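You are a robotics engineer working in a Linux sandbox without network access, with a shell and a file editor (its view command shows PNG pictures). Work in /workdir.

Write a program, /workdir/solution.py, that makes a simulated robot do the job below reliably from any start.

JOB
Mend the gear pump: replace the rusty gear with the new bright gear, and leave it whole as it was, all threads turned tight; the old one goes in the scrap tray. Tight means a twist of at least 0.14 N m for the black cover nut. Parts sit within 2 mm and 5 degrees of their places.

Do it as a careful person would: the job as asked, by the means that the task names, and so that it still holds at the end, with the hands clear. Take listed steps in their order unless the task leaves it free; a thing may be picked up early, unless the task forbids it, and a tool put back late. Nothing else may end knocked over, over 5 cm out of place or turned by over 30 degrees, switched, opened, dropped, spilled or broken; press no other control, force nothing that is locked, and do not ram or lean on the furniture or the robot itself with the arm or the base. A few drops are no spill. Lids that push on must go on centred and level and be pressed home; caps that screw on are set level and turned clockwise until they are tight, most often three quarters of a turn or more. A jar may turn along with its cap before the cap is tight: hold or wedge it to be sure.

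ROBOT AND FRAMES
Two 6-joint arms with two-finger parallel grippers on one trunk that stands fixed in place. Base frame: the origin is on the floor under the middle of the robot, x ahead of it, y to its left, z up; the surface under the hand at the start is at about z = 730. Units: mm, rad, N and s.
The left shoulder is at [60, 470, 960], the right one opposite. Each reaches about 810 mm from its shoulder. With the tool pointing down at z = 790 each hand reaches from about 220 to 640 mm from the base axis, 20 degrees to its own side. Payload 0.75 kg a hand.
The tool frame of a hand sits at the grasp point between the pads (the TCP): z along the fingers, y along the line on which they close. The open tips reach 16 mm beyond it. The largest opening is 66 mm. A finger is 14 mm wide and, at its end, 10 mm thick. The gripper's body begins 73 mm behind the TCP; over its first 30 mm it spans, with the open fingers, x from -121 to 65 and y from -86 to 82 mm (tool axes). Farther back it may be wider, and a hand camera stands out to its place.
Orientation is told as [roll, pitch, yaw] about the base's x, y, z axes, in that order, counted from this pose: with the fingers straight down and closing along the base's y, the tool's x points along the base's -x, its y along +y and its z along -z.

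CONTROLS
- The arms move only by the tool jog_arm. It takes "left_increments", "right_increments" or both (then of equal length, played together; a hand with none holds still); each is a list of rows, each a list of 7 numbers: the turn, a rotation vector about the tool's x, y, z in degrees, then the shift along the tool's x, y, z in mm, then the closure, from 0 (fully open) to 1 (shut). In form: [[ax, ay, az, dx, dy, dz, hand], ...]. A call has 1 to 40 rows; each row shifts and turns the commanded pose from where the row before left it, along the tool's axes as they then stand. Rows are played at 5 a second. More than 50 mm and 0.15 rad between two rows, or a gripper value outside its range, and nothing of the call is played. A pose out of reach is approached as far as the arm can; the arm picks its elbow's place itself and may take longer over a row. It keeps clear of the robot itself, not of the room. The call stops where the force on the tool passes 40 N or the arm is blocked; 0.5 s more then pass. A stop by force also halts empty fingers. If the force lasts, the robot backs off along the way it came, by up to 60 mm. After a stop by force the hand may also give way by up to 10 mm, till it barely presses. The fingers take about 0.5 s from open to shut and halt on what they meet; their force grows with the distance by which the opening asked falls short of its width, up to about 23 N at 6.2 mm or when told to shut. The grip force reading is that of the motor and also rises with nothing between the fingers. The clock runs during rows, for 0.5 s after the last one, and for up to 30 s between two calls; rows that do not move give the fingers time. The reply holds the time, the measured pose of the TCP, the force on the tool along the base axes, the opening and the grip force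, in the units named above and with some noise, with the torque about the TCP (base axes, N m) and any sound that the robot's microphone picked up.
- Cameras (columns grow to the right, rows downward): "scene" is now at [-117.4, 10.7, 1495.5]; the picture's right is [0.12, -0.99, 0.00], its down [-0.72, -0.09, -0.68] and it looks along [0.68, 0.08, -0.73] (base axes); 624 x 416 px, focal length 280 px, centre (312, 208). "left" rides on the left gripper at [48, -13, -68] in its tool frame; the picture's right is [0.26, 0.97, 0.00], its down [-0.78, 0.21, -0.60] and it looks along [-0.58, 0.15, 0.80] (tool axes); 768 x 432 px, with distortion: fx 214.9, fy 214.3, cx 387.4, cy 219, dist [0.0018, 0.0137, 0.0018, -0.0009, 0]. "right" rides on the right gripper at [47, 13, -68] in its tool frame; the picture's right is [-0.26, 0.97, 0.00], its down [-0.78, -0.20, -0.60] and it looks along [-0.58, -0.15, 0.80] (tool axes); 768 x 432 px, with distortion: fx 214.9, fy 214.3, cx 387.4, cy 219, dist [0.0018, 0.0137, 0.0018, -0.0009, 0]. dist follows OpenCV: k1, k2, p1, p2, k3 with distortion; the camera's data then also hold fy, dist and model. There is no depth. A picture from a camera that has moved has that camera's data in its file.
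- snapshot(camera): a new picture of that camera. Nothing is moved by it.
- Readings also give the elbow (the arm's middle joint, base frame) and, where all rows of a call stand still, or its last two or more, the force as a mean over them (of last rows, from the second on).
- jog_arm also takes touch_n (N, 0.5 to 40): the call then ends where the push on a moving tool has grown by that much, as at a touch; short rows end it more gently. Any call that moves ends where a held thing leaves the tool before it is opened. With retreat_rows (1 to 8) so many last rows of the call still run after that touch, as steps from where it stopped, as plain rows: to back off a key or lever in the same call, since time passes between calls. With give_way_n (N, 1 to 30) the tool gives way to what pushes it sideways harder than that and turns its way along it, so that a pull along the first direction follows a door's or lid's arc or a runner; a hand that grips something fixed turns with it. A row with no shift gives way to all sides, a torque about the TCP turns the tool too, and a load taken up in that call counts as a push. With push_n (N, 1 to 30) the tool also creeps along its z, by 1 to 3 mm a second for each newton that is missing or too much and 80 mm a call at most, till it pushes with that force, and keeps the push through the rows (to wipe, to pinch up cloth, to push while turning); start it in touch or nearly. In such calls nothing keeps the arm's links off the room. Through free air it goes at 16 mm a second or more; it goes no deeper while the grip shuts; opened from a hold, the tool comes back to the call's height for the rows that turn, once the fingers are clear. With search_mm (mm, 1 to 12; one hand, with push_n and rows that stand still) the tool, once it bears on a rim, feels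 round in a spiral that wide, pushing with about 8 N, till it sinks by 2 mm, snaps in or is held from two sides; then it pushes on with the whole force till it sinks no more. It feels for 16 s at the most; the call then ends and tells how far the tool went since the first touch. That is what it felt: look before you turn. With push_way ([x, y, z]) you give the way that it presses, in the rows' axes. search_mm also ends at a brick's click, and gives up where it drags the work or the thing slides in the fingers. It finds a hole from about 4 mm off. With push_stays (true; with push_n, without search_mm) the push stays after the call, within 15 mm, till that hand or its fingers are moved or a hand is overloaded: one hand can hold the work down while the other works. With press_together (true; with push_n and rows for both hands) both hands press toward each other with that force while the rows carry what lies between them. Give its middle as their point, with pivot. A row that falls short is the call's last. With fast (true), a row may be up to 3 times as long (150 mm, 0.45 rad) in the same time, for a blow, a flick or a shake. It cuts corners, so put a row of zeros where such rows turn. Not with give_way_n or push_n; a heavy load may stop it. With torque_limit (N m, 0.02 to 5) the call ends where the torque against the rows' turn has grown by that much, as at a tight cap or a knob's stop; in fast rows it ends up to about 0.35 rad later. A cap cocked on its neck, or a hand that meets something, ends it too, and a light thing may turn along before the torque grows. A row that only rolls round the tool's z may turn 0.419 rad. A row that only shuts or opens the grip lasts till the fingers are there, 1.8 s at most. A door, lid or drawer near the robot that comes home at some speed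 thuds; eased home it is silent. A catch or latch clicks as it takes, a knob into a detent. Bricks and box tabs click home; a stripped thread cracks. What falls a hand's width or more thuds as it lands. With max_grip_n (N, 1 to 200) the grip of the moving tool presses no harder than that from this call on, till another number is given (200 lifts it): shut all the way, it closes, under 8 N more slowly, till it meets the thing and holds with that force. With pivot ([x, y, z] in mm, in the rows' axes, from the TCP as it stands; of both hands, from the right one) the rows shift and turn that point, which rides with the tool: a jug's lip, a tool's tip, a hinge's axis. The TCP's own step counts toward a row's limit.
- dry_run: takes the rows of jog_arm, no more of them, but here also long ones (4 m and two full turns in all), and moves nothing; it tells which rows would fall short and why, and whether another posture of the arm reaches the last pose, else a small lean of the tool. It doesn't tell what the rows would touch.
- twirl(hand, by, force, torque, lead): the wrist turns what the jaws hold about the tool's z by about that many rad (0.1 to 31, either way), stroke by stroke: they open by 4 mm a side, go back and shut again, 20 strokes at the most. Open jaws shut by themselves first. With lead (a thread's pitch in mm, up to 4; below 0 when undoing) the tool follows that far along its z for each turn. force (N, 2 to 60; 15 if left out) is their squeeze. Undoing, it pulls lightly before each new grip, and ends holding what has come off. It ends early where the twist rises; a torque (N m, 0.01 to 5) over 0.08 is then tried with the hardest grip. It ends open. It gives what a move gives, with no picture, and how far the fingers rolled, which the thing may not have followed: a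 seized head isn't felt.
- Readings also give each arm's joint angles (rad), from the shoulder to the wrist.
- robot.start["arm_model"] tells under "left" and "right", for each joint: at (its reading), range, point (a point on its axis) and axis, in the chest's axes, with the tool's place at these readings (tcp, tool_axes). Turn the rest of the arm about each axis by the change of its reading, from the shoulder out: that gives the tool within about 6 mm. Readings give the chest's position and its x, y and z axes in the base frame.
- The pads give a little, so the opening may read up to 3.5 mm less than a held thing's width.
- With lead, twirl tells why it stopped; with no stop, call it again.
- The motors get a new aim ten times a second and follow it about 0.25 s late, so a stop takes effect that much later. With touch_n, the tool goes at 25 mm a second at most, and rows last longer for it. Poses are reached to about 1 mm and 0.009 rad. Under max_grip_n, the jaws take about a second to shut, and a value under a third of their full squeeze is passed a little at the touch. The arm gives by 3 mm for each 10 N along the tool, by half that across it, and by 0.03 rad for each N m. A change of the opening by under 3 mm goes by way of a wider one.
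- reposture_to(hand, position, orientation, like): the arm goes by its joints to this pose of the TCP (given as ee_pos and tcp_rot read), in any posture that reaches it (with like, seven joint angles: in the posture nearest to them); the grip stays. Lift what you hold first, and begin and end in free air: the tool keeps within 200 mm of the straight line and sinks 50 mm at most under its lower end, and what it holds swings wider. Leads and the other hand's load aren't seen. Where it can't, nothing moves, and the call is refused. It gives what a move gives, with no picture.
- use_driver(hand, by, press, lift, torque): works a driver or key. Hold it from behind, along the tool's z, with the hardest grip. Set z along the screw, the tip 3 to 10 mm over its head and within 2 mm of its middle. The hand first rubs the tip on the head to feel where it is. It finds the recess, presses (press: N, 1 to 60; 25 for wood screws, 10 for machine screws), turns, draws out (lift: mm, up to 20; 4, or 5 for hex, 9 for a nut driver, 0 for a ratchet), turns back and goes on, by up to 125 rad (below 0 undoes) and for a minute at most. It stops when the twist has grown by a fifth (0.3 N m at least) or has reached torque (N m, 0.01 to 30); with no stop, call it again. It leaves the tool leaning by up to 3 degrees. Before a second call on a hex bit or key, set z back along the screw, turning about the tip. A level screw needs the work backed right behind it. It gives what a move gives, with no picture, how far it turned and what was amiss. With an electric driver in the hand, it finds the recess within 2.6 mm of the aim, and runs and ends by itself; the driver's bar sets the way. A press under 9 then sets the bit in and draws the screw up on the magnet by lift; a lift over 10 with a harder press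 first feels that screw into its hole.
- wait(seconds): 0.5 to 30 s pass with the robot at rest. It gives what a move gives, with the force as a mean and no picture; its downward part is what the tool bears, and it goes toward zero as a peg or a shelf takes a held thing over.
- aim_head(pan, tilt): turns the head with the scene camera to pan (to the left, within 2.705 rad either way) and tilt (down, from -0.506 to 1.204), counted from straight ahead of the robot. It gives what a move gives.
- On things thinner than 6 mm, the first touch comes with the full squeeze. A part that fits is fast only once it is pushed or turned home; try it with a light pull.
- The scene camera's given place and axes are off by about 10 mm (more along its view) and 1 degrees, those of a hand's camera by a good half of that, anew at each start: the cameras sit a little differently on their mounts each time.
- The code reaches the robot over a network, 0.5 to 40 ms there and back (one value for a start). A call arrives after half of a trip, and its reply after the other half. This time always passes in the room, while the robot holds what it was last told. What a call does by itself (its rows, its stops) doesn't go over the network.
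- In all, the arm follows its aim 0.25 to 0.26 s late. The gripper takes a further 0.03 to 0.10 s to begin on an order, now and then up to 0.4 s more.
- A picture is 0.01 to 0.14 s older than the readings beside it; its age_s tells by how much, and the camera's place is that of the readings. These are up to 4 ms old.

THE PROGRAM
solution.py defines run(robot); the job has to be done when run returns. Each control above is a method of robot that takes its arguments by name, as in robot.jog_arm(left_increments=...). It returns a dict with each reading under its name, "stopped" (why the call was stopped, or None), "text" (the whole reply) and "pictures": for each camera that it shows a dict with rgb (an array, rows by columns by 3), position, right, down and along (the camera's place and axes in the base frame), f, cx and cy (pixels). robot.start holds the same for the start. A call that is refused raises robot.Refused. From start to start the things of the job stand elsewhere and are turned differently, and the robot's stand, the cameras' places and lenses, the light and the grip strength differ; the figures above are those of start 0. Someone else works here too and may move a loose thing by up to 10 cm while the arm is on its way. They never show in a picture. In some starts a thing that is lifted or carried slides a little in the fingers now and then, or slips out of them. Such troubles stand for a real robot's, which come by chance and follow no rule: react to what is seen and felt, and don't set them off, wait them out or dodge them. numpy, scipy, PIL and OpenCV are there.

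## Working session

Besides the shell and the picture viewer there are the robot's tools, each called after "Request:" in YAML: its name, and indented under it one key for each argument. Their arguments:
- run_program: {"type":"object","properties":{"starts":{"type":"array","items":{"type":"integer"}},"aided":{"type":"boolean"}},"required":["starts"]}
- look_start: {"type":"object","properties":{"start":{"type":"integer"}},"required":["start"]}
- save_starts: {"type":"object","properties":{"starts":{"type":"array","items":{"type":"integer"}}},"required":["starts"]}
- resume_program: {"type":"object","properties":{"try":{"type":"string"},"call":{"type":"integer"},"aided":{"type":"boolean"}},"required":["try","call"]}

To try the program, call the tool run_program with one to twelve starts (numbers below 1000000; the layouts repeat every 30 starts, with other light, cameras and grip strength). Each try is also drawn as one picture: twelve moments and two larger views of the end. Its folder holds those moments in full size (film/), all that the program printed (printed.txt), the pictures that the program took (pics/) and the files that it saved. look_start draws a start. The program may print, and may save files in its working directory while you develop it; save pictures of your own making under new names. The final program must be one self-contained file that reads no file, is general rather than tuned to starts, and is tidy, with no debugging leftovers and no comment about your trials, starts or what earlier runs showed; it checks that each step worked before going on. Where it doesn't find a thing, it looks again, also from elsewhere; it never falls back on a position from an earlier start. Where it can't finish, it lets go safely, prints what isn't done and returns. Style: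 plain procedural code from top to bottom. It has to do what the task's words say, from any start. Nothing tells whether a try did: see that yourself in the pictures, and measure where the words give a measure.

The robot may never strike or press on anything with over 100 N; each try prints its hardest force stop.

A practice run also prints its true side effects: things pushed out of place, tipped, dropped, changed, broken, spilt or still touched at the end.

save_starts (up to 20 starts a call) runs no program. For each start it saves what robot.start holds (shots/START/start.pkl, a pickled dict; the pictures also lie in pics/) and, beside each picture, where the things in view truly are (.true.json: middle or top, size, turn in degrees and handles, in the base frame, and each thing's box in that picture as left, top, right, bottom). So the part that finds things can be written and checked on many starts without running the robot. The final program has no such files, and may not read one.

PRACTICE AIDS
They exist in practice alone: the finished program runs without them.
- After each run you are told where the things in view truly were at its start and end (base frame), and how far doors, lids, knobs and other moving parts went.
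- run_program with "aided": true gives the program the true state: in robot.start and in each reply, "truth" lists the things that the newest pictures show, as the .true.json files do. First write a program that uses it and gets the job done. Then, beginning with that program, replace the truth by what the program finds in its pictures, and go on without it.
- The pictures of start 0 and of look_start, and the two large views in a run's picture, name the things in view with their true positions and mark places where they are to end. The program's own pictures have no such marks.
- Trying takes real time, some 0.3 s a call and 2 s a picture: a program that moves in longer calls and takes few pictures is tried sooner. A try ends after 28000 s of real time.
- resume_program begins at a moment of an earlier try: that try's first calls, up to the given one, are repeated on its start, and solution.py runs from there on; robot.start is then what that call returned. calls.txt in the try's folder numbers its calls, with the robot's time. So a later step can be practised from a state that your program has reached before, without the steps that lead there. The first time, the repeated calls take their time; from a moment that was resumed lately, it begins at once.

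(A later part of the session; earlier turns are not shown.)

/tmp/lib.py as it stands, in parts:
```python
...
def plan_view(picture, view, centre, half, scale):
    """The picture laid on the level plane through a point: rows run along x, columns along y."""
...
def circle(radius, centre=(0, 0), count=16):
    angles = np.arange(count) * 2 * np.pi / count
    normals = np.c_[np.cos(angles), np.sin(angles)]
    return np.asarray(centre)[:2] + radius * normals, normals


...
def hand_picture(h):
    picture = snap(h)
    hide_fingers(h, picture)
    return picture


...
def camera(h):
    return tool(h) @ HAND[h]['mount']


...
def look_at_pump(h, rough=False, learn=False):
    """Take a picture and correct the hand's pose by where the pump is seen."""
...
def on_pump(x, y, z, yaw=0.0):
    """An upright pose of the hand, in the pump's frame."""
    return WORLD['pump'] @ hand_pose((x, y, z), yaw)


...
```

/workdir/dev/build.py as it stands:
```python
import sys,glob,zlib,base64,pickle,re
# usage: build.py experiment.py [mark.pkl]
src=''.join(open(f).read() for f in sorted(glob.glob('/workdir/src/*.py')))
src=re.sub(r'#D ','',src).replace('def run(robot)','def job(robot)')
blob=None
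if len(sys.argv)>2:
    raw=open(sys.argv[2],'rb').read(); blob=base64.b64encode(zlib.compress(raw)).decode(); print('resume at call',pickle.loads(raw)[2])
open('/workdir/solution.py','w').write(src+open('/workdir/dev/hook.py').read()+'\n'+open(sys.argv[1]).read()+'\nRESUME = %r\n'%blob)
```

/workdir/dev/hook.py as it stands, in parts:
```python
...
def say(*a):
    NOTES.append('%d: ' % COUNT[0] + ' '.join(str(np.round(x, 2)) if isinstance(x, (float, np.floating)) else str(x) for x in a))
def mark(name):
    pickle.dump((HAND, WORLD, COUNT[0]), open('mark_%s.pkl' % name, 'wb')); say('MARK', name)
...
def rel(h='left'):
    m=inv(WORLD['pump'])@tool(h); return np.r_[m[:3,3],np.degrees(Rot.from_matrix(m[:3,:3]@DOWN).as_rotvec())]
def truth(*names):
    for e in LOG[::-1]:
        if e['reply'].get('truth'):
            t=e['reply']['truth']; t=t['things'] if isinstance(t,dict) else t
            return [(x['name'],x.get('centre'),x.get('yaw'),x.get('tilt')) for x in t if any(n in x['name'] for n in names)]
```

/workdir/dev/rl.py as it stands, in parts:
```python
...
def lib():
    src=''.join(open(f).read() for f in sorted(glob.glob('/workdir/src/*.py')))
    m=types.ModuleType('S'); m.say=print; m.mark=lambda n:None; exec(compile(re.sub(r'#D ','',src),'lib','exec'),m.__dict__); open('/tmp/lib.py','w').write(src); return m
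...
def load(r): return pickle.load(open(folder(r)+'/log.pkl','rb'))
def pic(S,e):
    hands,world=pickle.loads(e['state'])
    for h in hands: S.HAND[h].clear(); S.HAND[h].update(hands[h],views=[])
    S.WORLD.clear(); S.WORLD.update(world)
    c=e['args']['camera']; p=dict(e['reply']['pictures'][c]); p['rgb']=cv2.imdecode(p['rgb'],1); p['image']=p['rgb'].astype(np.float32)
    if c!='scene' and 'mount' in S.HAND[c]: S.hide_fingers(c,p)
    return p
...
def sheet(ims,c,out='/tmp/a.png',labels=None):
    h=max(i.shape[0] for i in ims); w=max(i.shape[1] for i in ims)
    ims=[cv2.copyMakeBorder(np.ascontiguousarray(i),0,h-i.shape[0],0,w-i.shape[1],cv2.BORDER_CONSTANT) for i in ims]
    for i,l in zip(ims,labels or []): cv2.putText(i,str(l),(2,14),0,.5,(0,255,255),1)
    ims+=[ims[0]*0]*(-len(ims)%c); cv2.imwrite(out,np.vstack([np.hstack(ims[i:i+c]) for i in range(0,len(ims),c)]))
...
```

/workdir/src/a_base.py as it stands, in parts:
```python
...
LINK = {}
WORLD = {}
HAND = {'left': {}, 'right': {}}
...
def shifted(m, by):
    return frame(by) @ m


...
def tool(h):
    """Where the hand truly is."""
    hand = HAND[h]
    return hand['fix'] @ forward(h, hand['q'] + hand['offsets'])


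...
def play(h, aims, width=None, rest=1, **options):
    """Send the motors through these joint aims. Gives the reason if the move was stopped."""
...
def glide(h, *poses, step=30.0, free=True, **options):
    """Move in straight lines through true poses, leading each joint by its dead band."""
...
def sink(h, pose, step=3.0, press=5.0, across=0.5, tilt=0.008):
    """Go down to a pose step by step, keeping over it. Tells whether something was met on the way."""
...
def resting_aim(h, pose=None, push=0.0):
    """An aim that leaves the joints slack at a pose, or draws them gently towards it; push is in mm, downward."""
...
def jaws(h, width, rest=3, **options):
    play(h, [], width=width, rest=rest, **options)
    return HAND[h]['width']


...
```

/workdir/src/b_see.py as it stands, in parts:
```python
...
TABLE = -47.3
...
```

```bash
cd /workdir && ls runs/015_start0 runs/015_start0/pics runs/015_start0/film && tail -30 runs/015_start0/notes.txt && cat shots/0/pics/000_scene.true.json | head -150
```

```text
runs/015_start0:
calls.txt
film
film.png
log.pkl
mark_cover.pkl
mark_end.pkl
mark_nut0.pkl
mark_nut1.pkl
mark_nut2.pkl
mark_off0.pkl
mark_off1.pkl
mark_off2.pkl
mark_ready.pkl
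notes.txt
pics
printed.txt
solution.py

runs/015_start0/film:
00_0s.png
01_16s.png
02_44s.png
03_67s.png
04_95s.png
05_118s.png
06_147s.png
07_175s.png
08_230s.png
09_272s.png
10_341s.png
11_390s.png

runs/015_start0/pics:
000_left.json
000_left.png
000_right.json
000_right.png
000_scene.json
000_scene.png
003_scene.json
003_scene.png
006_left.json
006_left.png
009_left.json
009_left.png
011_left.json
011_left.png
013_left.json
013_left.png
016_left.json
016_left.png
018_left.json
018_left.png
021_left.json
021_left.png
023_left.json
023_left.png
025_left.json
025_left.png
028_left.json
028_left.png
030_left.json
030_left.png
077_left.json
077_left.png
081_left.json
081_left.png
093_left.json
093_left.png
095_left.json
095_left.png
145_left.json
145_left.png
148_left.json
148_left.png
160_left.json
160_left.png
162_left.json
162_left.png
209_left.json
209_left.png
212_left.json
212_left.png
222_left.json
222_left.png
224_left.json
224_left.png
227_left.json
227_left.png
239_left.json
239_left.png
242_left.json
242_left.png
244_left.json
244_left.png
246_left.json
246_left.png
248_left.json
248_left.png
250_left.json
250_left.png
252_left.json
252_left.png
154: back [ 19.36 -43.65  67.68  -0.37   0.2  175.87] [ 7.  -8.7  1. ]
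158: turned 1796.62 12.5 [ 17.35 -43.55  68.76  -0.15   0.03 115.65] [-5.8  6.   0.1]
159:   pull 1 12.5 [ 17.27 -43.46  68.18  -0.09   0.   115.77] [-9.8 11.4 -4.1]
160:   pull 2 12.5 [ 17.56 -43.8   68.78  -0.22   0.05 115.77] [-5.6  5.7 -2.5]
161:   pull 3 12.5 [ 17.53 -43.76  69.01  -0.42   0.11 115.77] [  8.5 -10.5   2. ]
162:   pull 4 12.5 [ 17.27 -43.46  69.01  -0.29   0.07 115.77] [-5.3  4.1 -7.3]
163:   pull 5 12.5 [ 17.5  -43.72  69.28  -0.48   0.13 115.65] [  9.3 -12.4  -0.1]
164:   pull 6 12.5 [ 17.5  -43.72  69.28  -0.48   0.13 115.65] [ -4.2   2.9 -11.5]
166: back [ 18.49 -45.06  68.26  -0.41   0.51 176.17] [-8.9  9.8 -0.6]
168: turned 2096.62 12.4 [ 17.25 -45.24  69.94  -0.61   0.17 115.65] [ 5.9 -8.6  1.6]
169:   pull 1 12.4 [ 17.15 -45.12  69.67  -0.48   0.13 115.77] [-7.2  8.5 -9.2]
171: back [ 19.33 -44.54  67.7   -0.29   0.51 176.  ] [ 3.2 -3.6  1.5]
173: turned 2396.62 12.2 [ 17.28 -45.27  66.44  -0.42   0.11 115.54] [  9.2 -11.7  -0.2]
174:   pull 1 12.2 [ 17.97 -43.66  70.    -0.2   -0.1  115.64] [-2.9  3.6 -3.4]
176: MARK off2
177: over [-83.34  90.2  -20.69   0.05  -0.11   0.22]
184: park True [-85.25  90.69 -32.06  -0.13  -0.16   0.25] [-0.4  2.1  8.9]
185: relaxed [-85.75  91.05 -32.06  -0.02  -0.02   0.  ] [-0.2  0.3 -1.4]
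189: [('blue gear housing', [425.0, 70.0, 792.0], -90.0, 0), ('gold pump cover', [425.0, 70.0, 814.0], -90.0, 0), ('black cover nut', [260.0, 159.0, 735.0], 30.0, 0), ('black cover nut', [300.0, 161.0, 735.0], 30.0, 0), ('black cover nut', [339.0, 161.0, 735.0], 30.0, 0), ('yellow nut driver', [495.0, 230.0, 804.0], -90.0, 0)]
190: MARK nut2
192: [  0.15  -3.09  75.16   0.09   0.11 -89.92] [0.24 1.06 0.08 0.06 0.09 0.1 ]
202: False [ -1.21  -1.72  45.55  -0.43   0.58 -89.82]
205: 57.3 [ -0.14  -2.9   46.67  -0.45   0.2  -89.82]
206: MARK cover
207: lift 57.3 [ -0.69  -3.02  50.32  -0.07   0.5  -89.87] [ 0.3  0.5 -6.4] [('blue gear housing', [425.0, 70.0, 792.0], -90.0, 0), ('gold pump cover', [424.0, 71.0, 817.0], -90.0, 0)]
209: lift 57.3 [ -0.25  -3.22  59.36  -0.03   0.18 -90.12] [-0.4 -1.3 -6.6] [('blue gear housing', [425.0, 70.0, 792.0], -90.0, 0), ('gold pump cover', [425.0, 70.0, 826.0], -90.0, 0)]
211: lift 57.3 [ -0.52  -2.92  66.81  -0.02   0.24 -89.83] [ 0.   1.  -6.3] [('blue gear housing', [425.0, 70.0, 792.0], -90.0, 0), ('gold pump cover', [425.0, 71.0, 834.0], -90.0, 0)]
213: lift 57.3 [  0.17  -2.52  76.47   0.21   0.04 -90.06] [ 2.8 -2.7 -4.6] [('blue gear housing', [425.0, 70.0, 792.0], -90.0, 0), ('gold pump cover', [425.0, 70.0, 843.0], -90.0, 1)]
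215: lift 57.3 [ -0.99  -2.38  82.59  -0.02   0.31 -90.  ] [-0.2 -0.4 -5.5] [('blue gear housing', [425.0, 70.0, 792.0], -90.0, 0), ('gold pump cover', [424.0, 71.0, 850.0], -90.0, 0)]
216: MARK end
{"time_s": 0.0, "things": [{"name": "bright gear", "centre": [484.0, -128.0, 764.0], "size": [38.0, 37.0, 28.0], "yaw": -99.0, "tilt": 0, "foot_top_z": [750.0, 778.0], "box": [364, 219, 376, 233]}, {"name": "blue gear housing", "centre": [425.0, 70.0, 792.0], "size": [111.0, 58.0, 28.0], "yaw": -90.0, "tilt": 0, "foot_top_z": [778.0, 806.0], "box": [291, 230, 327, 241]}, {"name": "gold pump cover", "centre": [425.0, 70.0, 814.0], "size": [111.0, 58.0, 15.0], "yaw": -90.0, "tilt": 0, "foot_top_z": [806.0, 821.0], "box": [290, 216, 327, 236]}, {"name": "black cover nut", "centre": [425.0, 116.0, 827.0], "size": [13.0, 15.0, 11.0], "yaw": -90.0, "tilt": 0, "foot_top_z": [821.0, 832.0]}, {"name": "black cover nut", "centre": [407.0, 27.0, 827.0], "size": [13.0, 15.0, 11.0], "yaw": -90.0, "tilt": 0, "foot_top_z": [821.0, 832.0]}, {"name": "black cover nut", "centre": [442.0, 27.0, 827.0], "size": [13.0, 15.0, 11.0], "yaw": -90.0, "tilt": 0, "foot_top_z": [821.0, 832.0]}, {"name": "scrap tray", "top": [334.0, -110.0, 734.0], "size": [104.0, 84.0], "yaw": 162.0}, {"name": "yellow nut driver", "centre": [495.0, 230.0, 804.0], "size": [29.0, 29.0, 148.0], "yaw": -90.0, "tilt": 0, "foot_top_z": [730.0, 878.0], "box": [256, 190, 267, 216]}, {"name": "scrap tray", "centre": [334.0, -110.0, 744.0], "size": [110.0, 90.0, 28.0], "yaw": 162.0, "tilt": 0, "foot_top_z": [730.0, 758.0], "box": [346, 247, 385, 289]}, {"name": "forged piston", "centre": [315.0, -341.0, 791.0], "size": [59.0, 102.0, 102.0], "yaw": -90.0, "tilt": 0, "foot_top_z": [740.0, 842.0], "box": [434, 252, 471, 291]}, {"name":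 "gear carton", "centre": [484.0, -128.0, 740.0], "size": [55.0, 55.0, 20.0], "yaw": -99.0, "tilt": 0, "foot_top_z": [730.0, 750.0], "box": [360, 221, 378, 240]}, {"name": "black guide plate", "centre": [293.0, 478.0, 764.0], "size": [70.0, 44.0, 12.0], "yaw": -90.0, "tilt": 0, "foot_top_z": [758.0, 770.0], "box": [157, 253, 183, 269]}]}
```

```bash
cd /workdir && python dev/mont.py runs/015_start0/pics/{242,246,250,252}_left.png -c 2 -o /tmp/a.png; cat dev/mont.py; cp runs/015_start0/film/11_390s.png /tmp/b.png
```

```text
import sys
from PIL import Image, ImageDraw
def mont(files, out, cols=2, rot=False, crop=None, scale=1):
    ims=[]
    for f in files:
        im=Image.open(f).convert('RGB')
        if crop: im=im.crop(crop)
        if rot: im=im.rotate(180)
        if scale!=1: im=im.resize((int(im.width*scale),int(im.height*scale)),Image.BICUBIC)
        ImageDraw.Draw(im).text((3,3),f.split('/')[-1],fill=(255,255,0))
        ims.append(im)
    w=max(i.width for i in ims);h=max(i.height for i in ims)
    W=Image.new('RGB',(w*cols,h*((len(ims)+cols-1)//cols)))
    for k,i in enumerate(ims): W.paste(i,(w*(k%cols),h*(k//cols)))
    W.save(out)
if __name__=='__main__':
    import argparse
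    a=argparse.ArgumentParser(); a.add_argument('f',nargs='+'); a.add_argument('-o',default='/tmp/m.png'); a.add_argument('-c',type=int,default=2); a.add_argument('-r',action='store_true'); a.add_argument('--crop'); a.add_argument('-s',type=float,default=1)
    a=a.parse_args()
    mont(a.f,a.o,a.c,a.r,tuple(map(int,a.crop.split(','))) if a.crop else None,a.s)
```

View /tmp/a.png

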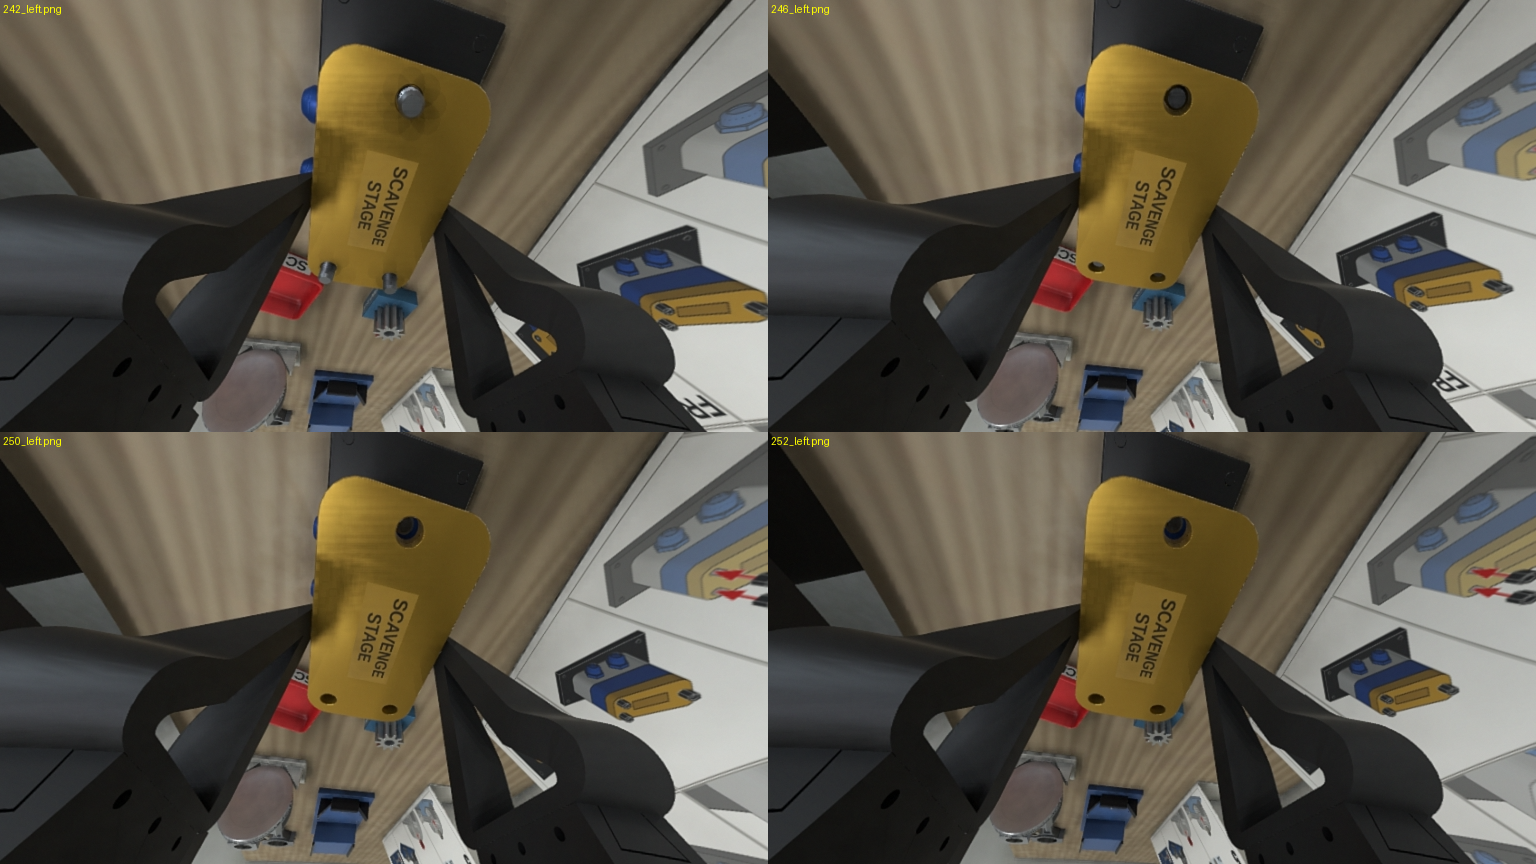

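View /workdir/runs/015_start0/film.png

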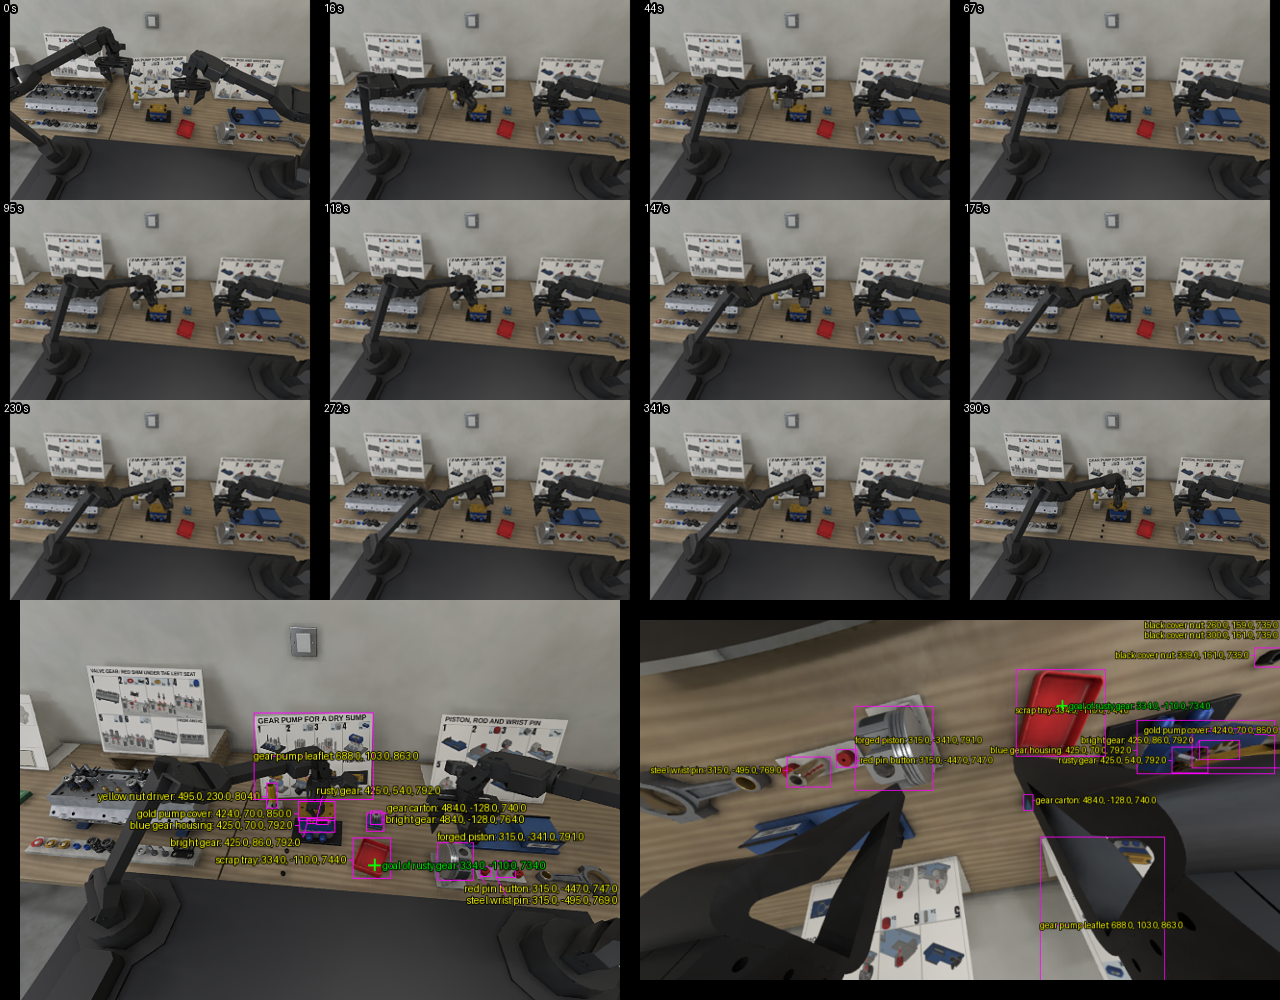

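```bash
cd /workdir && cat > dev/e11.py <<'EOF'
def park(x,y,z,yaw,width):
    h='left'
    glide(h,on_pump(x,y,max(rel()[2],90),yaw),on_pump(x,y,z+12,yaw)); say('over',rel()); hand_picture(h)
    met=sink(h,on_pump(x,y,z-8,yaw),across=1,press=4); say('park',met,rel(),HAND[h]['force'])
    play(h,[resting_aim(h)]); say('relaxed',rel(),HAND[h]['force'])
    jaws(h,width); hand_picture(h); glide(h,shifted(tool(h),(0,0,40)),step=15); hand_picture(h); say(truth('nut','gold','blue'))
    glide(h,on_pump(x,y,110,yaw)); hand_picture(h)
def main(robot):
    h='left'
    glide(h,on_pump(0,-3,100,-np.pi/2)); hand_picture(h)
    glide(h,on_pump(-115,245,100,0)); 
    park(-115,245,TABLE+18,0,66); mark('cover_parked')
    WORLD['on pump']={'housing'}
    for spot in [(0,0,100,-np.pi/2),(0,0,70,-np.pi/2),(-20,0,80,0),(0,0,80,0),(0,-20,80,np.pi/2)]:
        glide(h,on_pump(*spot)); p=look_at_pump(h); say(rel(),p and p['seen']*U, truth('gear'))
    glide(h,on_pump(0,-3,90,-np.pi/2),on_pump(0,-3,62,-np.pi/2),width=66); p=look_at_pump(h); say(rel(),p and p['seen']*U)
    mark('above_housing')
    met=sink(h,on_pump(0,-3,22,-np.pi/2)); say(met,rel()); hand_picture(h)
    play(h,[resting_aim(h)]); say(jaws(h,0),rel()); hand_picture(h); mark('housing')
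    for i in range(8):
        glide(h,on_pump(0,-3,22+8*(i+1),-np.pi/2),step=4,free=False); say('lift',HAND[h]['width'],rel(),HAND[h]['force'],truth('gear','blue')); hand_picture(h)
    glide(h,on_pump(0,-3,110,-np.pi/2)); hand_picture(h)
    mark('housing_up')
    glide(h,on_pump(-115,155,110,0)); 
    park(-115,155,TABLE+22,0,66); mark('housing_parked')
    WORLD['on pump']=set()
    for spot in [(0,0,100,-np.pi/2),(0,0,70,-np.pi/2),(-20,0,80,0),(0,0,80,0),(0,-20,80,np.pi/2),(0,-16,65,-np.pi/2)]:
        glide(h,on_pump(*spot)); p=look_at_pump(h); say(rel(),p and p['seen']*U, truth('gear'))
    mark('end')
EOF
python dev/build.py dev/e11.py runs/015_start0/mark_end.pkl; tail -3 runs/015_start0/calls.txt
```

```text
resume at call 216
214 388.8 s snapshot
215 390.4 s jog_arm
216 390.4 s snapshot
```

Request:
resume_program:
  try: "015_start0"
  call: 215
  aided: true

```text
start 0: the program ran to its end; ended at 501 s after 94 calls; force stops 0; side effects: none; picture: runs/016_start0/film.png
truly, at the start (base frame, mm): bright gear middle [484.0, -128.0, 764.0], turned -99.0 degrees; blue gear housing middle [425.0, 70.0, 792.0], turned -90.0 degrees; gold pump cover middle [425.0, 70.0, 814.0], turned -90.0 degrees; black cover nut middle [425.0, 116.0, 827.0], turned -90.0 degrees; black cover nut middle [407.0, 27.0, 827.0], turned -90.0 degrees; black cover nut middle [442.0, 27.0, 827.0], turned -90.0 degrees; scrap tray top [334.0, -110.0, 734.0], turned 162.0 degrees; yellow nut driver middle [495.0, 230.0, 804.0], turned -90.0 degrees; scrap tray middle [334.0, -110.0, 744.0], turned 162.0 degrees; forged piston middle [315.0, -341.0, 791.0], turned -90.0 degrees; gear carton middle [484.0, -128.0, 740.0], turned -99.0 degrees; black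 guide plate middle [293.0, 478.0, 764.0], turned -90.0 degrees
truly, at the end (base frame, mm): bright gear middle [425.0, 86.0, 792.0], turned -90.0 degrees; bright gear middle [484.0, -128.0, 764.0], turned -99.0 degrees; blue gear housing middle [305.0, 225.0, 744.0], turned 0.0 degrees; gold pump cover middle [305.0, 315.0, 737.0], turned 0.0 degrees; black cover nut middle [260.0, 158.0, 735.0], turned 30.0 degrees; black cover nut middle [299.0, 160.0, 735.0], turned 30.0 degrees; black cover nut middle [338.0, 160.0, 735.0], turned 30.0 degrees; rusty gear middle [425.0, 54.0, 792.0], turned -72.0 degrees; scrap tray top [334.0, -110.0, 734.0], turned 162.0 degrees; yellow nut driver middle [495.0, 230.0, 804.0], turned -90.0 degrees; forged piston middle [315.0, -341.0, 791.0], turned -90.0 degrees; scrap tray middle [334.0, -110.0, 744.0], turned 162.0 degrees; gear carton middle [484.0, -128.0, 740.0], turned -99.0 degrees; gear pump leaflet middle [688.0, 103.0, 863.0], turned -81.0 degrees; red pin button middle [315.0, -447.0, 747.0], turned 90.0 degrees; steel wrist pin middle [315.0, -495.0, 769.0], turned 90.0 degrees
calls 310 cpu 4
```

```bash
cd /workdir && cat runs/016_start0/notes.txt | cut -c1-330; ls runs/016_start0/pics/*.png | xargs -n1 basename | tr '\n' ' '
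```

```text
220: over [-114.25  241.77  -14.81   -0.53   -0.55    0.3 ]
227: park True [-114.73  245.04  -28.07   -0.23   -0.33    0.05] [ 1.2 -0.3  7.5]
228: relaxed [-115.53  244.15  -28.07   -0.35   -0.19    0.01] [-0.3  2.3  4.1]
232: [('blue gear housing', [425.0, 71.0, 792.0], -90.0, 0), ('gold pump cover', [305.0, 315.0, 737.0], 0.0, 0), ('black cover nut', [260.0, 158.0, 735.0], 30.0, 0), ('black cover nut', [299.0, 160.0, 735.0], 30.0, 0), ('black cover nut', [338.0, 160.0, 735.0], 30.0, 0), ('yellow nut driver', [495.0, 230.0, 804.0], -90.0, 0)]
234: MARK cover_parked
236: [  2.13   0.15 102.09   0.04   0.13 -89.76] [-0.39  0.22  0.54 -0.29  0.13 -0.11] [('bright gear', [425.0, 86.0, 792.0], -90.0, 0), ('bright gear', [484.0, -128.0, 764.0], -99.0, 0), ('blue gear housing', [425.0, 71.0, 792.0], -90.0, 0), ('rusty gear', [425.0, 54.0, 792.0], -72.0, 0), ('gear carton', [484.0, -128.0, 740.0],
238: [  1.34   1.5   70.09  -0.01  -0.26 -90.03] [-0.46 -0.03  0.17  0.34  0.1  -0.03] [('bright gear', [425.0, 86.0, 792.0], -90.0, 0), ('bright gear', [484.0, -128.0, 764.0], -99.0, 0), ('blue gear housing', [425.0, 71.0, 792.0], -90.0, 0), ('rusty gear', [425.0, 54.0, 792.0], -72.0, 0), ('gear carton', [484.0, -128.0, 740.0],
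240: [-19.09  -0.18  80.92   0.04  -0.11  -0.09] [ 0.44 -0.24  0.29  0.12 -0.09  0.14] [('bright gear', [425.0, 86.0, 792.0], -90.0, 0), ('bright gear', [484.0, -128.0, 764.0], -99.0, 0), ('blue gear housing', [425.0, 71.0, 792.0], -90.0, 0), ('rusty gear', [425.0, 54.0, 792.0], -72.0, 0), ('gear carton', [484.0, -128.0, 740.0],
242: [ 1.03  0.9  78.83 -0.18 -0.21 -0.22] [-0.51  0.29 -0.24  0.01  0.07  0.11] [('bright gear', [425.0, 86.0, 792.0], -90.0, 0), ('bright gear', [484.0, -128.0, 764.0], -99.0, 0), ('blue gear housing', [425.0, 71.0, 792.0], -90.0, 0), ('rusty gear', [425.0, 54.0, 792.0], -72.0, 0), ('gear carton', [484.0, -128.0, 740.0], -99.0
244: [  0.18 -20.55  79.33   0.42   0.07  90.2 ] [ 0.26  0.57  0.12 -0.02  0.02  0.1 ] [('bright gear', [425.0, 86.0, 792.0], -90.0, 0), ('bright gear', [484.0, -128.0, 764.0], -99.0, 0), ('blue gear housing', [425.0, 71.0, 792.0], -90.0, 0), ('rusty gear', [425.0, 54.0, 792.0], -72.0, 0), ('gear carton', [484.0, -128.0, 740.0],
246: [  2.45  -2.22  63.11   0.04  -0.07 -90.21] [ 0.05  0.38 -0.08  0.05 -0.03  0.05]
246: MARK above_housing
260: False [  0.49  -3.39  22.71  -0.14  -0.13 -90.16]
263: 57.7 [  0.48  -3.93  22.71  -0.27  -0.25 -90.17]
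264: MARK housing
265: lift 57.7 [ -0.51  -2.82  26.51  -0.25   0.13 -90.  ] [ 2.4 -3.2 -8. ] [('bright gear', [425.0, 86.0, 792.0], -90.0, 0), ('bright gear', [484.0, -128.0, 764.0], -99.0, 0), ('blue gear housing', [425.0, 71.0, 796.0], -90.0, 0), ('rusty gear', [425.0, 54.0, 792.0], -72.0, 0), ('gear carton', [484.0, -128.0, 740.0], -99.0, 0),
267: lift 57.7 [  0.12  -2.96  34.16  -0.14   0.   -89.82] [ 1.7 -2.9 -8.1] [('bright gear', [425.0, 86.0, 792.0], -90.0, 0), ('bright gear', [484.0, -128.0, 764.0], -99.0, 0), ('blue gear housing', [425.0, 71.0, 804.0], -90.0, 0), ('rusty gear', [425.0, 54.0, 792.0], -72.0, 0), ('gear carton', [484.0, -128.0, 740.0], -99.0, 0),
269: lift 57.7 [ -0.28  -3.29  41.57   0.05   0.05 -89.93] [ 0.3 -0.9 -7.6] [('bright gear', [425.0, 86.0, 792.0], -90.0, 0), ('bright gear', [484.0, -128.0, 764.0], -99.0, 0), ('blue gear housing', [425.0, 71.0, 811.0], -90.0, 0), ('rusty gear', [425.0, 54.0, 792.0], -72.0, 0), ('gear carton', [484.0, -128.0, 740.0], -99.0, 0),
271: lift 57.7 [ -0.29  -2.69  48.94   0.17   0.05 -90.14] [ 2.9 -2.6 -8.2] [('bright gear', [425.0, 86.0, 792.0], -90.0, 0), ('bright gear', [484.0, -128.0, 764.0], -99.0, 0), ('blue gear housing', [425.0, 71.0, 819.0], -90.0, 0), ('rusty gear', [425.0, 54.0, 792.0], -72.0, 0), ('gear carton', [484.0, -128.0, 740.0], -99.0, 0),
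273: lift 57.7 [ -0.54  -3.53  57.33  -0.06   0.32 -90.18] [-0.1  0.9 -6.8] [('bright gear', [425.0, 86.0, 792.0], -90.0, 0), ('bright gear', [484.0, -128.0, 764.0], -99.0, 0), ('blue gear housing', [425.0, 71.0, 827.0], -90.0, 0), ('rusty gear', [425.0, 54.0, 792.0], -72.0, 0), ('gear carton', [484.0, -128.0, 740.0], -99.0, 0),
275: lift 57.7 [  0.66  -3.52  67.24  -0.14  -0.06 -89.76] [ 2.1 -3.9 -5.5] [('bright gear', [425.0, 86.0, 792.0], -90.0, 0), ('bright gear', [484.0, -128.0, 764.0], -99.0, 0), ('blue gear housing', [425.0, 70.0, 837.0], -90.0, 0), ('rusty gear', [425.0, 54.0, 792.0], -72.0, 0), ('gear carton', [484.0, -128.0, 740.0], -99.0, 0),
277: lift 57.7 [ -0.69  -2.    74.85  -0.13   0.19 -89.76] [ 1.2 -2.1 -6.1] [('bright gear', [425.0, 86.0, 792.0], -90.0, 0), ('bright gear', [484.0, -128.0, 764.0], -99.0, 0), ('blue gear housing', [424.0, 72.0, 844.0], -90.0, 0), ('rusty gear', [425.0, 54.0, 792.0], -72.0, 0), ('gear carton', [484.0, -128.0, 740.0], -99.0, 0),
279: lift 57.7 [ -0.9   -1.92  82.71   0.19   0.36 -89.95] [-0.7  1.3 -6.6] [('bright gear', [425.0, 86.0, 792.0], -90.0, 0), ('bright gear', [484.0, -128.0, 764.0], -99.0, 0), ('blue gear housing', [424.0, 73.0, 852.0], -90.0, 1), ('rusty gear', [425.0, 54.0, 792.0], -72.0, 0), ('gear carton', [484.0, -128.0, 740.0], -99.0, 0),
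282: MARK housing_up
284: over [-114.53  154.73  -10.71   -0.29   -0.36    0.01]
291: park True [-115.72  155.42  -24.97   -0.2    -0.13    0.04] [-2.2  2.3  5.9]
292: relaxed [-115.44  155.14  -24.96   -0.28   -0.21    0.16] [ 0.5  0.5 -0.2]
296: [('blue gear housing', [305.0, 225.0, 744.0], 0.0, 0), ('gold pump cover', [305.0, 315.0, 737.0], 0.0, 0), ('black cover nut', [260.0, 158.0, 735.0], 30.0, 0), ('black cover nut', [299.0, 160.0, 735.0], 30.0, 0), ('black cover nut', [338.0, 160.0, 735.0], 30.0, 0), ('yellow nut driver', [495.0, 230.0, 804.0], -90.0, 0)]
298: MARK housing_parked
300: [ -0.96  -1.98  98.56   0.16   0.16 -90.09] [-0.38  0.07  0.78  0.06  0.05 -0.14] [('bright gear', [425.0, 86.0, 792.0], -90.0, 0), ('bright gear', [484.0, -128.0, 764.0], -99.0, 0), ('blue gear housing', [305.0, 225.0, 744.0], 0.0, 0), ('rusty gear', [425.0, 54.0, 792.0], -72.0, 0), ('gear carton', [484.0, -128.0, 740.0], 
302: [ -0.35   0.56  69.47  -0.01   0.13 -90.07] [-0.69  0.93 -0.29  0.03  0.11  0.1 ] [('bright gear', [425.0, 86.0, 792.0], -90.0, 0), ('bright gear', [484.0, -128.0, 764.0], -99.0, 0), ('blue gear housing', [305.0, 225.0, 744.0], 0.0, 0), ('rusty gear', [425.0, 54.0, 792.0], -72.0, 0), ('gear carton', [484.0, -128.0, 740.0], 
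304: [-19.66   0.08  79.9    0.1    0.04   0.24] [-0.45  0.27 -0.47  0.11  0.13  0.05] [('bright gear', [425.0, 86.0, 792.0], -90.0, 0), ('bright gear', [484.0, -128.0, 764.0], -99.0, 0), ('blue gear housing', [305.0, 225.0, 744.0], 0.0, 0), ('rusty gear', [425.0, 54.0, 792.0], -72.0, 0), ('gear carton', [484.0, -128.0, 740.0], 
306: [-0.16  0.42 80.62  0.08  0.04  0.07] [-0.06 -0.04  0.36  0.03  0.09  0.11] [('bright gear', [425.0, 86.0, 792.0], -90.0, 0), ('bright gear', [484.0, -128.0, 764.0], -99.0, 0), ('blue gear housing', [305.0, 225.0, 744.0], 0.0, 0), ('rusty gear', [425.0, 54.0, 792.0], -72.0, 0), ('gear carton', [484.0, -128.0, 740.0], -99.0,
308: [  0.77 -19.13  79.66   0.36   0.2   90.03] [0.24 0.4  0.02 0.06 0.03 0.05] [('bright gear', [425.0, 86.0, 792.0], -90.0, 0), ('bright gear', [484.0, -128.0, 764.0], -99.0, 0), ('blue gear housing', [305.0, 225.0, 744.0], 0.0, 0), ('rusty gear', [425.0, 54.0, 792.0], -72.0, 0), ('gear carton', [484.0, -128.0, 740.0], -99.0,
310: [  1.88 -14.94  68.24  -0.01  -0.43 -89.83] None [('bright gear', [425.0, 86.0, 792.0], -90.0, 0), ('bright gear', [484.0, -128.0, 764.0], -99.0, 0), ('blue gear housing', [305.0, 225.0, 744.0], 0.0, 0), ('rusty gear', [425.0, 54.0, 792.0], -72.0, 0), ('gear carton', [484.0, -128.0, 740.0], -99.0, 0), ('gear pump leaflet', 
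310: MARK end
255_left.png 258_left.png 268_left.png 270_left.png 272_left.png 274_left.png 276_left.png 278_left.png 281_left.png 283_left.png 285_left.png 301_left.png 304_left.png 306_left.png 308_left.png 310_left.png 312_left.png 314_left.png 316_left.png 318_left.png 320_left.png 322_left.png 326_left.png 335_left.png 337_left.png 339_left.png 341_left.png 343_left.png 345_left.png 347_left.png 350_left.png 352_left.png 
```

```bash
cd /workdir && python dev/mont.py runs/016_start0/pics/{276,281,304,312,318,339}_left.png -c 2 -o /tmp/a.png; python dev/mont.py runs/016_start0/pics/{341,343,345,347,350,352}_left.png -c 2 -o /tmp/b.png
```

```text
(no output)
```

View /tmp/a.png

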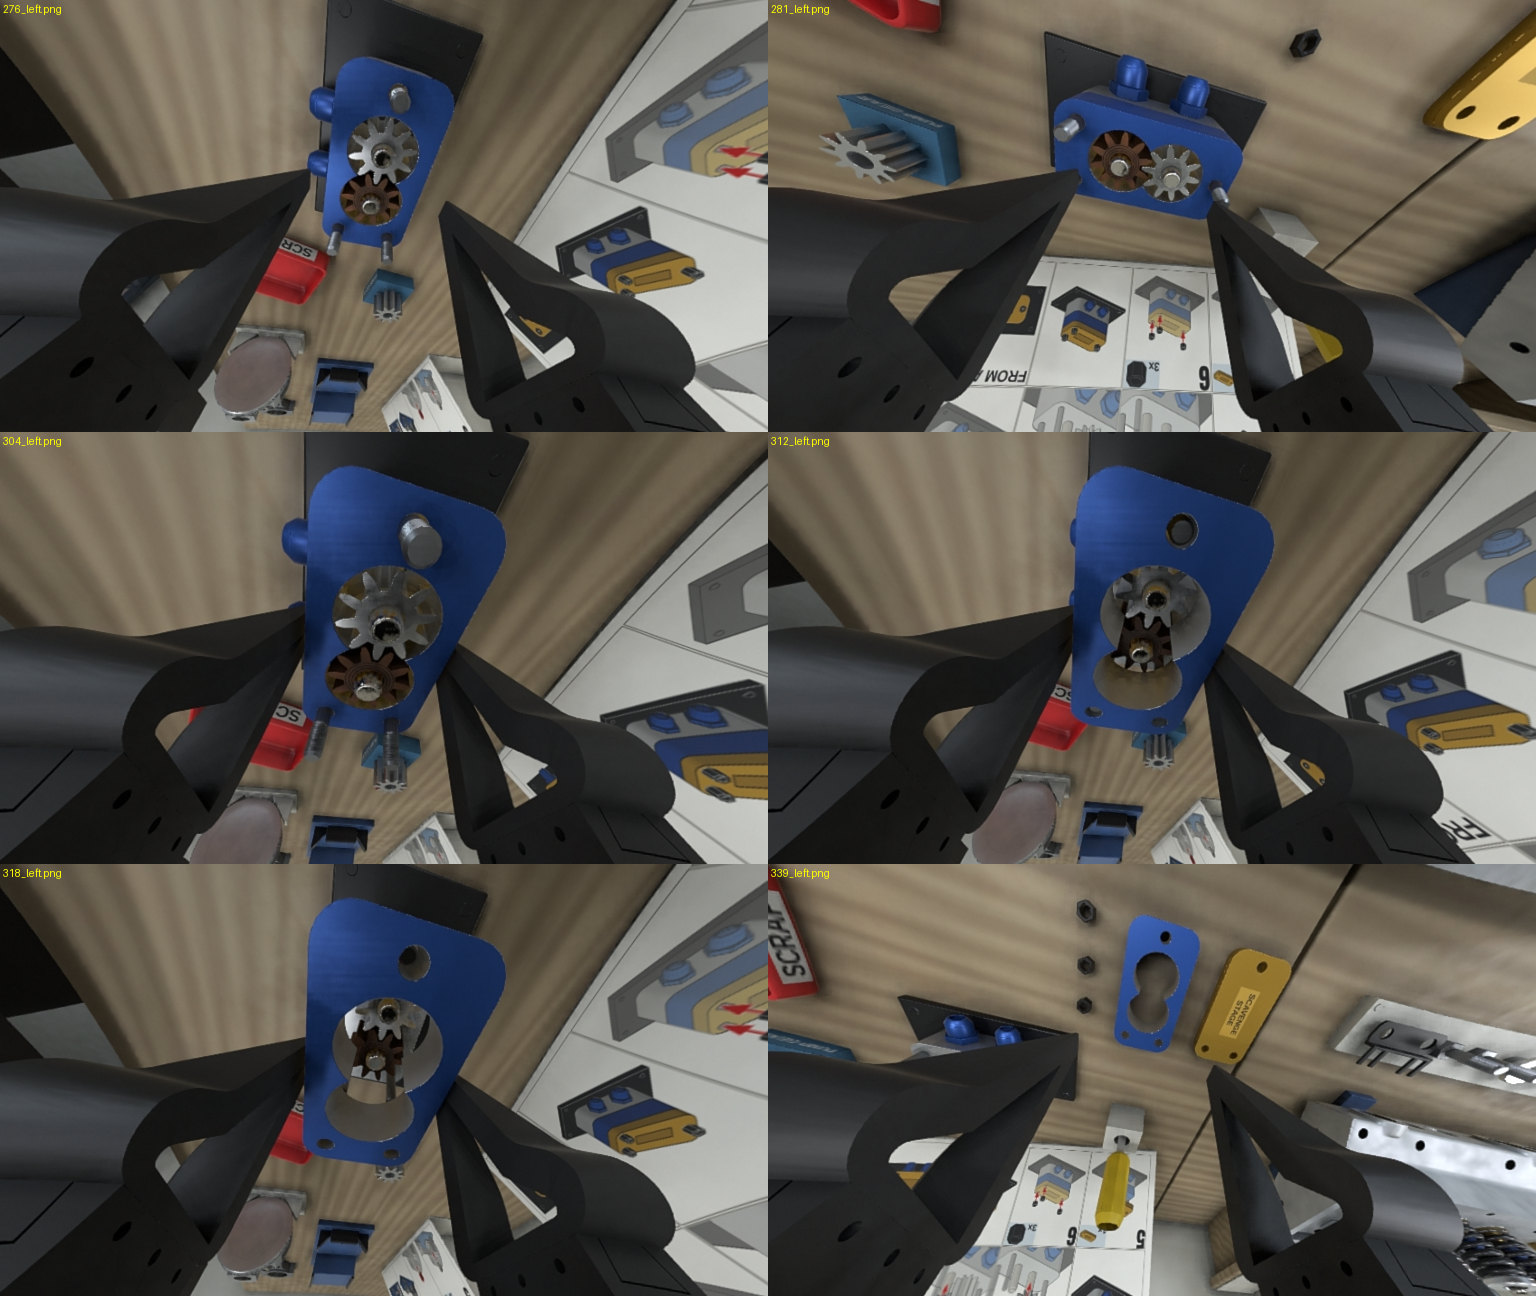

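View /tmp/b.png

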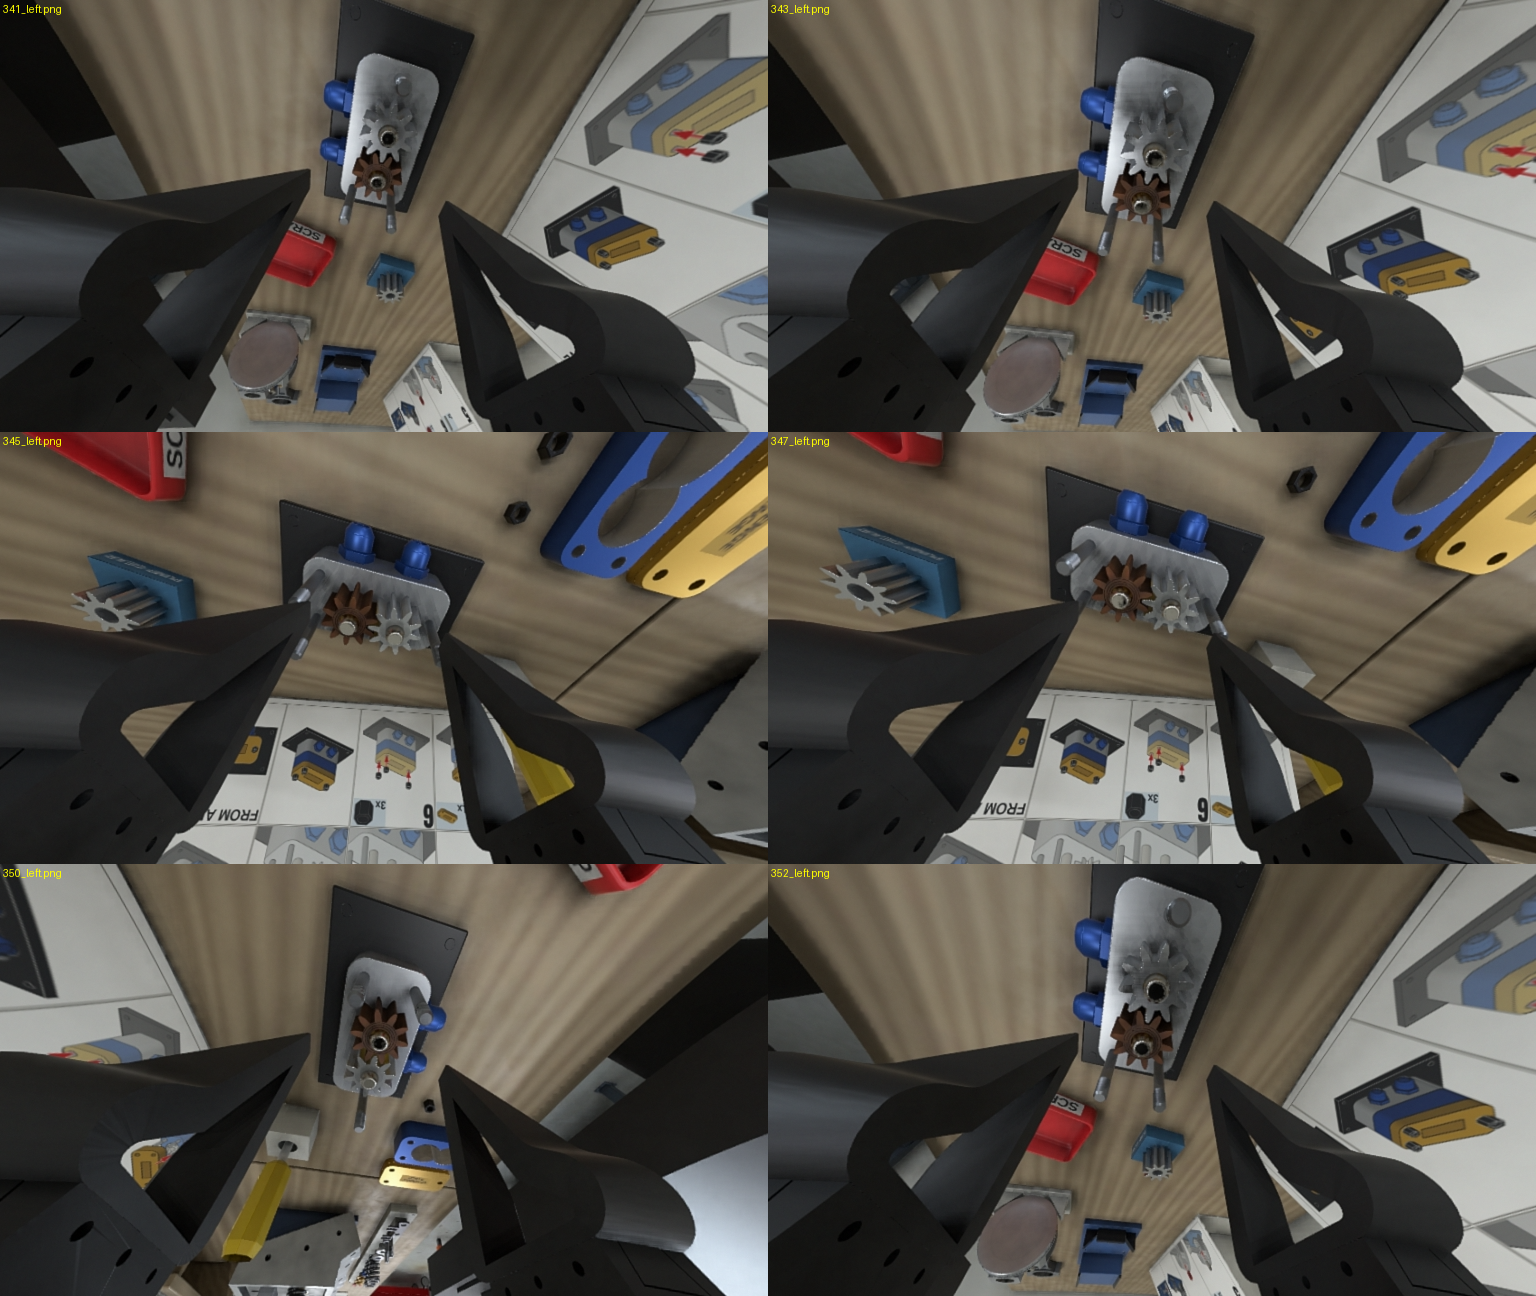

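```bash
cd /workdir && cat > /tmp/pv.py <<'EOF'
import sys; sys.path.insert(0,'/workdir/dev')
from rl import *
S=lib(); L=load('016')
ims=[];lab=[]
for e in L:
    if e['name']=='snapshot' and e['n'] in (238,242,244,302,306,308):
        p=pic(S,e); S.LINK['robot']=None
        S.hand_picture=lambda h:p
        S.look_at_pump('left')
        view=S.inv(S.camera('left'))@S.WORLD['pump']
        c,seen,g=S.plan_view(p,view,np.array([0,0,28.1]),60,0.15)
        im=c[:,:,::-1].clip(0,255).astype(np.uint8).copy()
        im=cv2.convertScaleAbs(im,alpha=1.4)
        f=lambda x,y:(int(round((y+60)/0.15)),int(round((x+60)/0.15)))
        for y in (-16,16):
            cv2.circle(im,f(0,y),int(19/0.15),(0,255,0),1); cv2.circle(im,f(0,y),int(6/0.15),(0,255,0),1)
        for s in S.STUDS: cv2.circle(im,f(*s),int(4/0.15),(0,255,0),1)
        ims.append(im[170:630]); lab.append(e['n'])
sheet(ims,2,labels=lab)
EOF
python /tmp/pv.py
```

```text
(no output)
```

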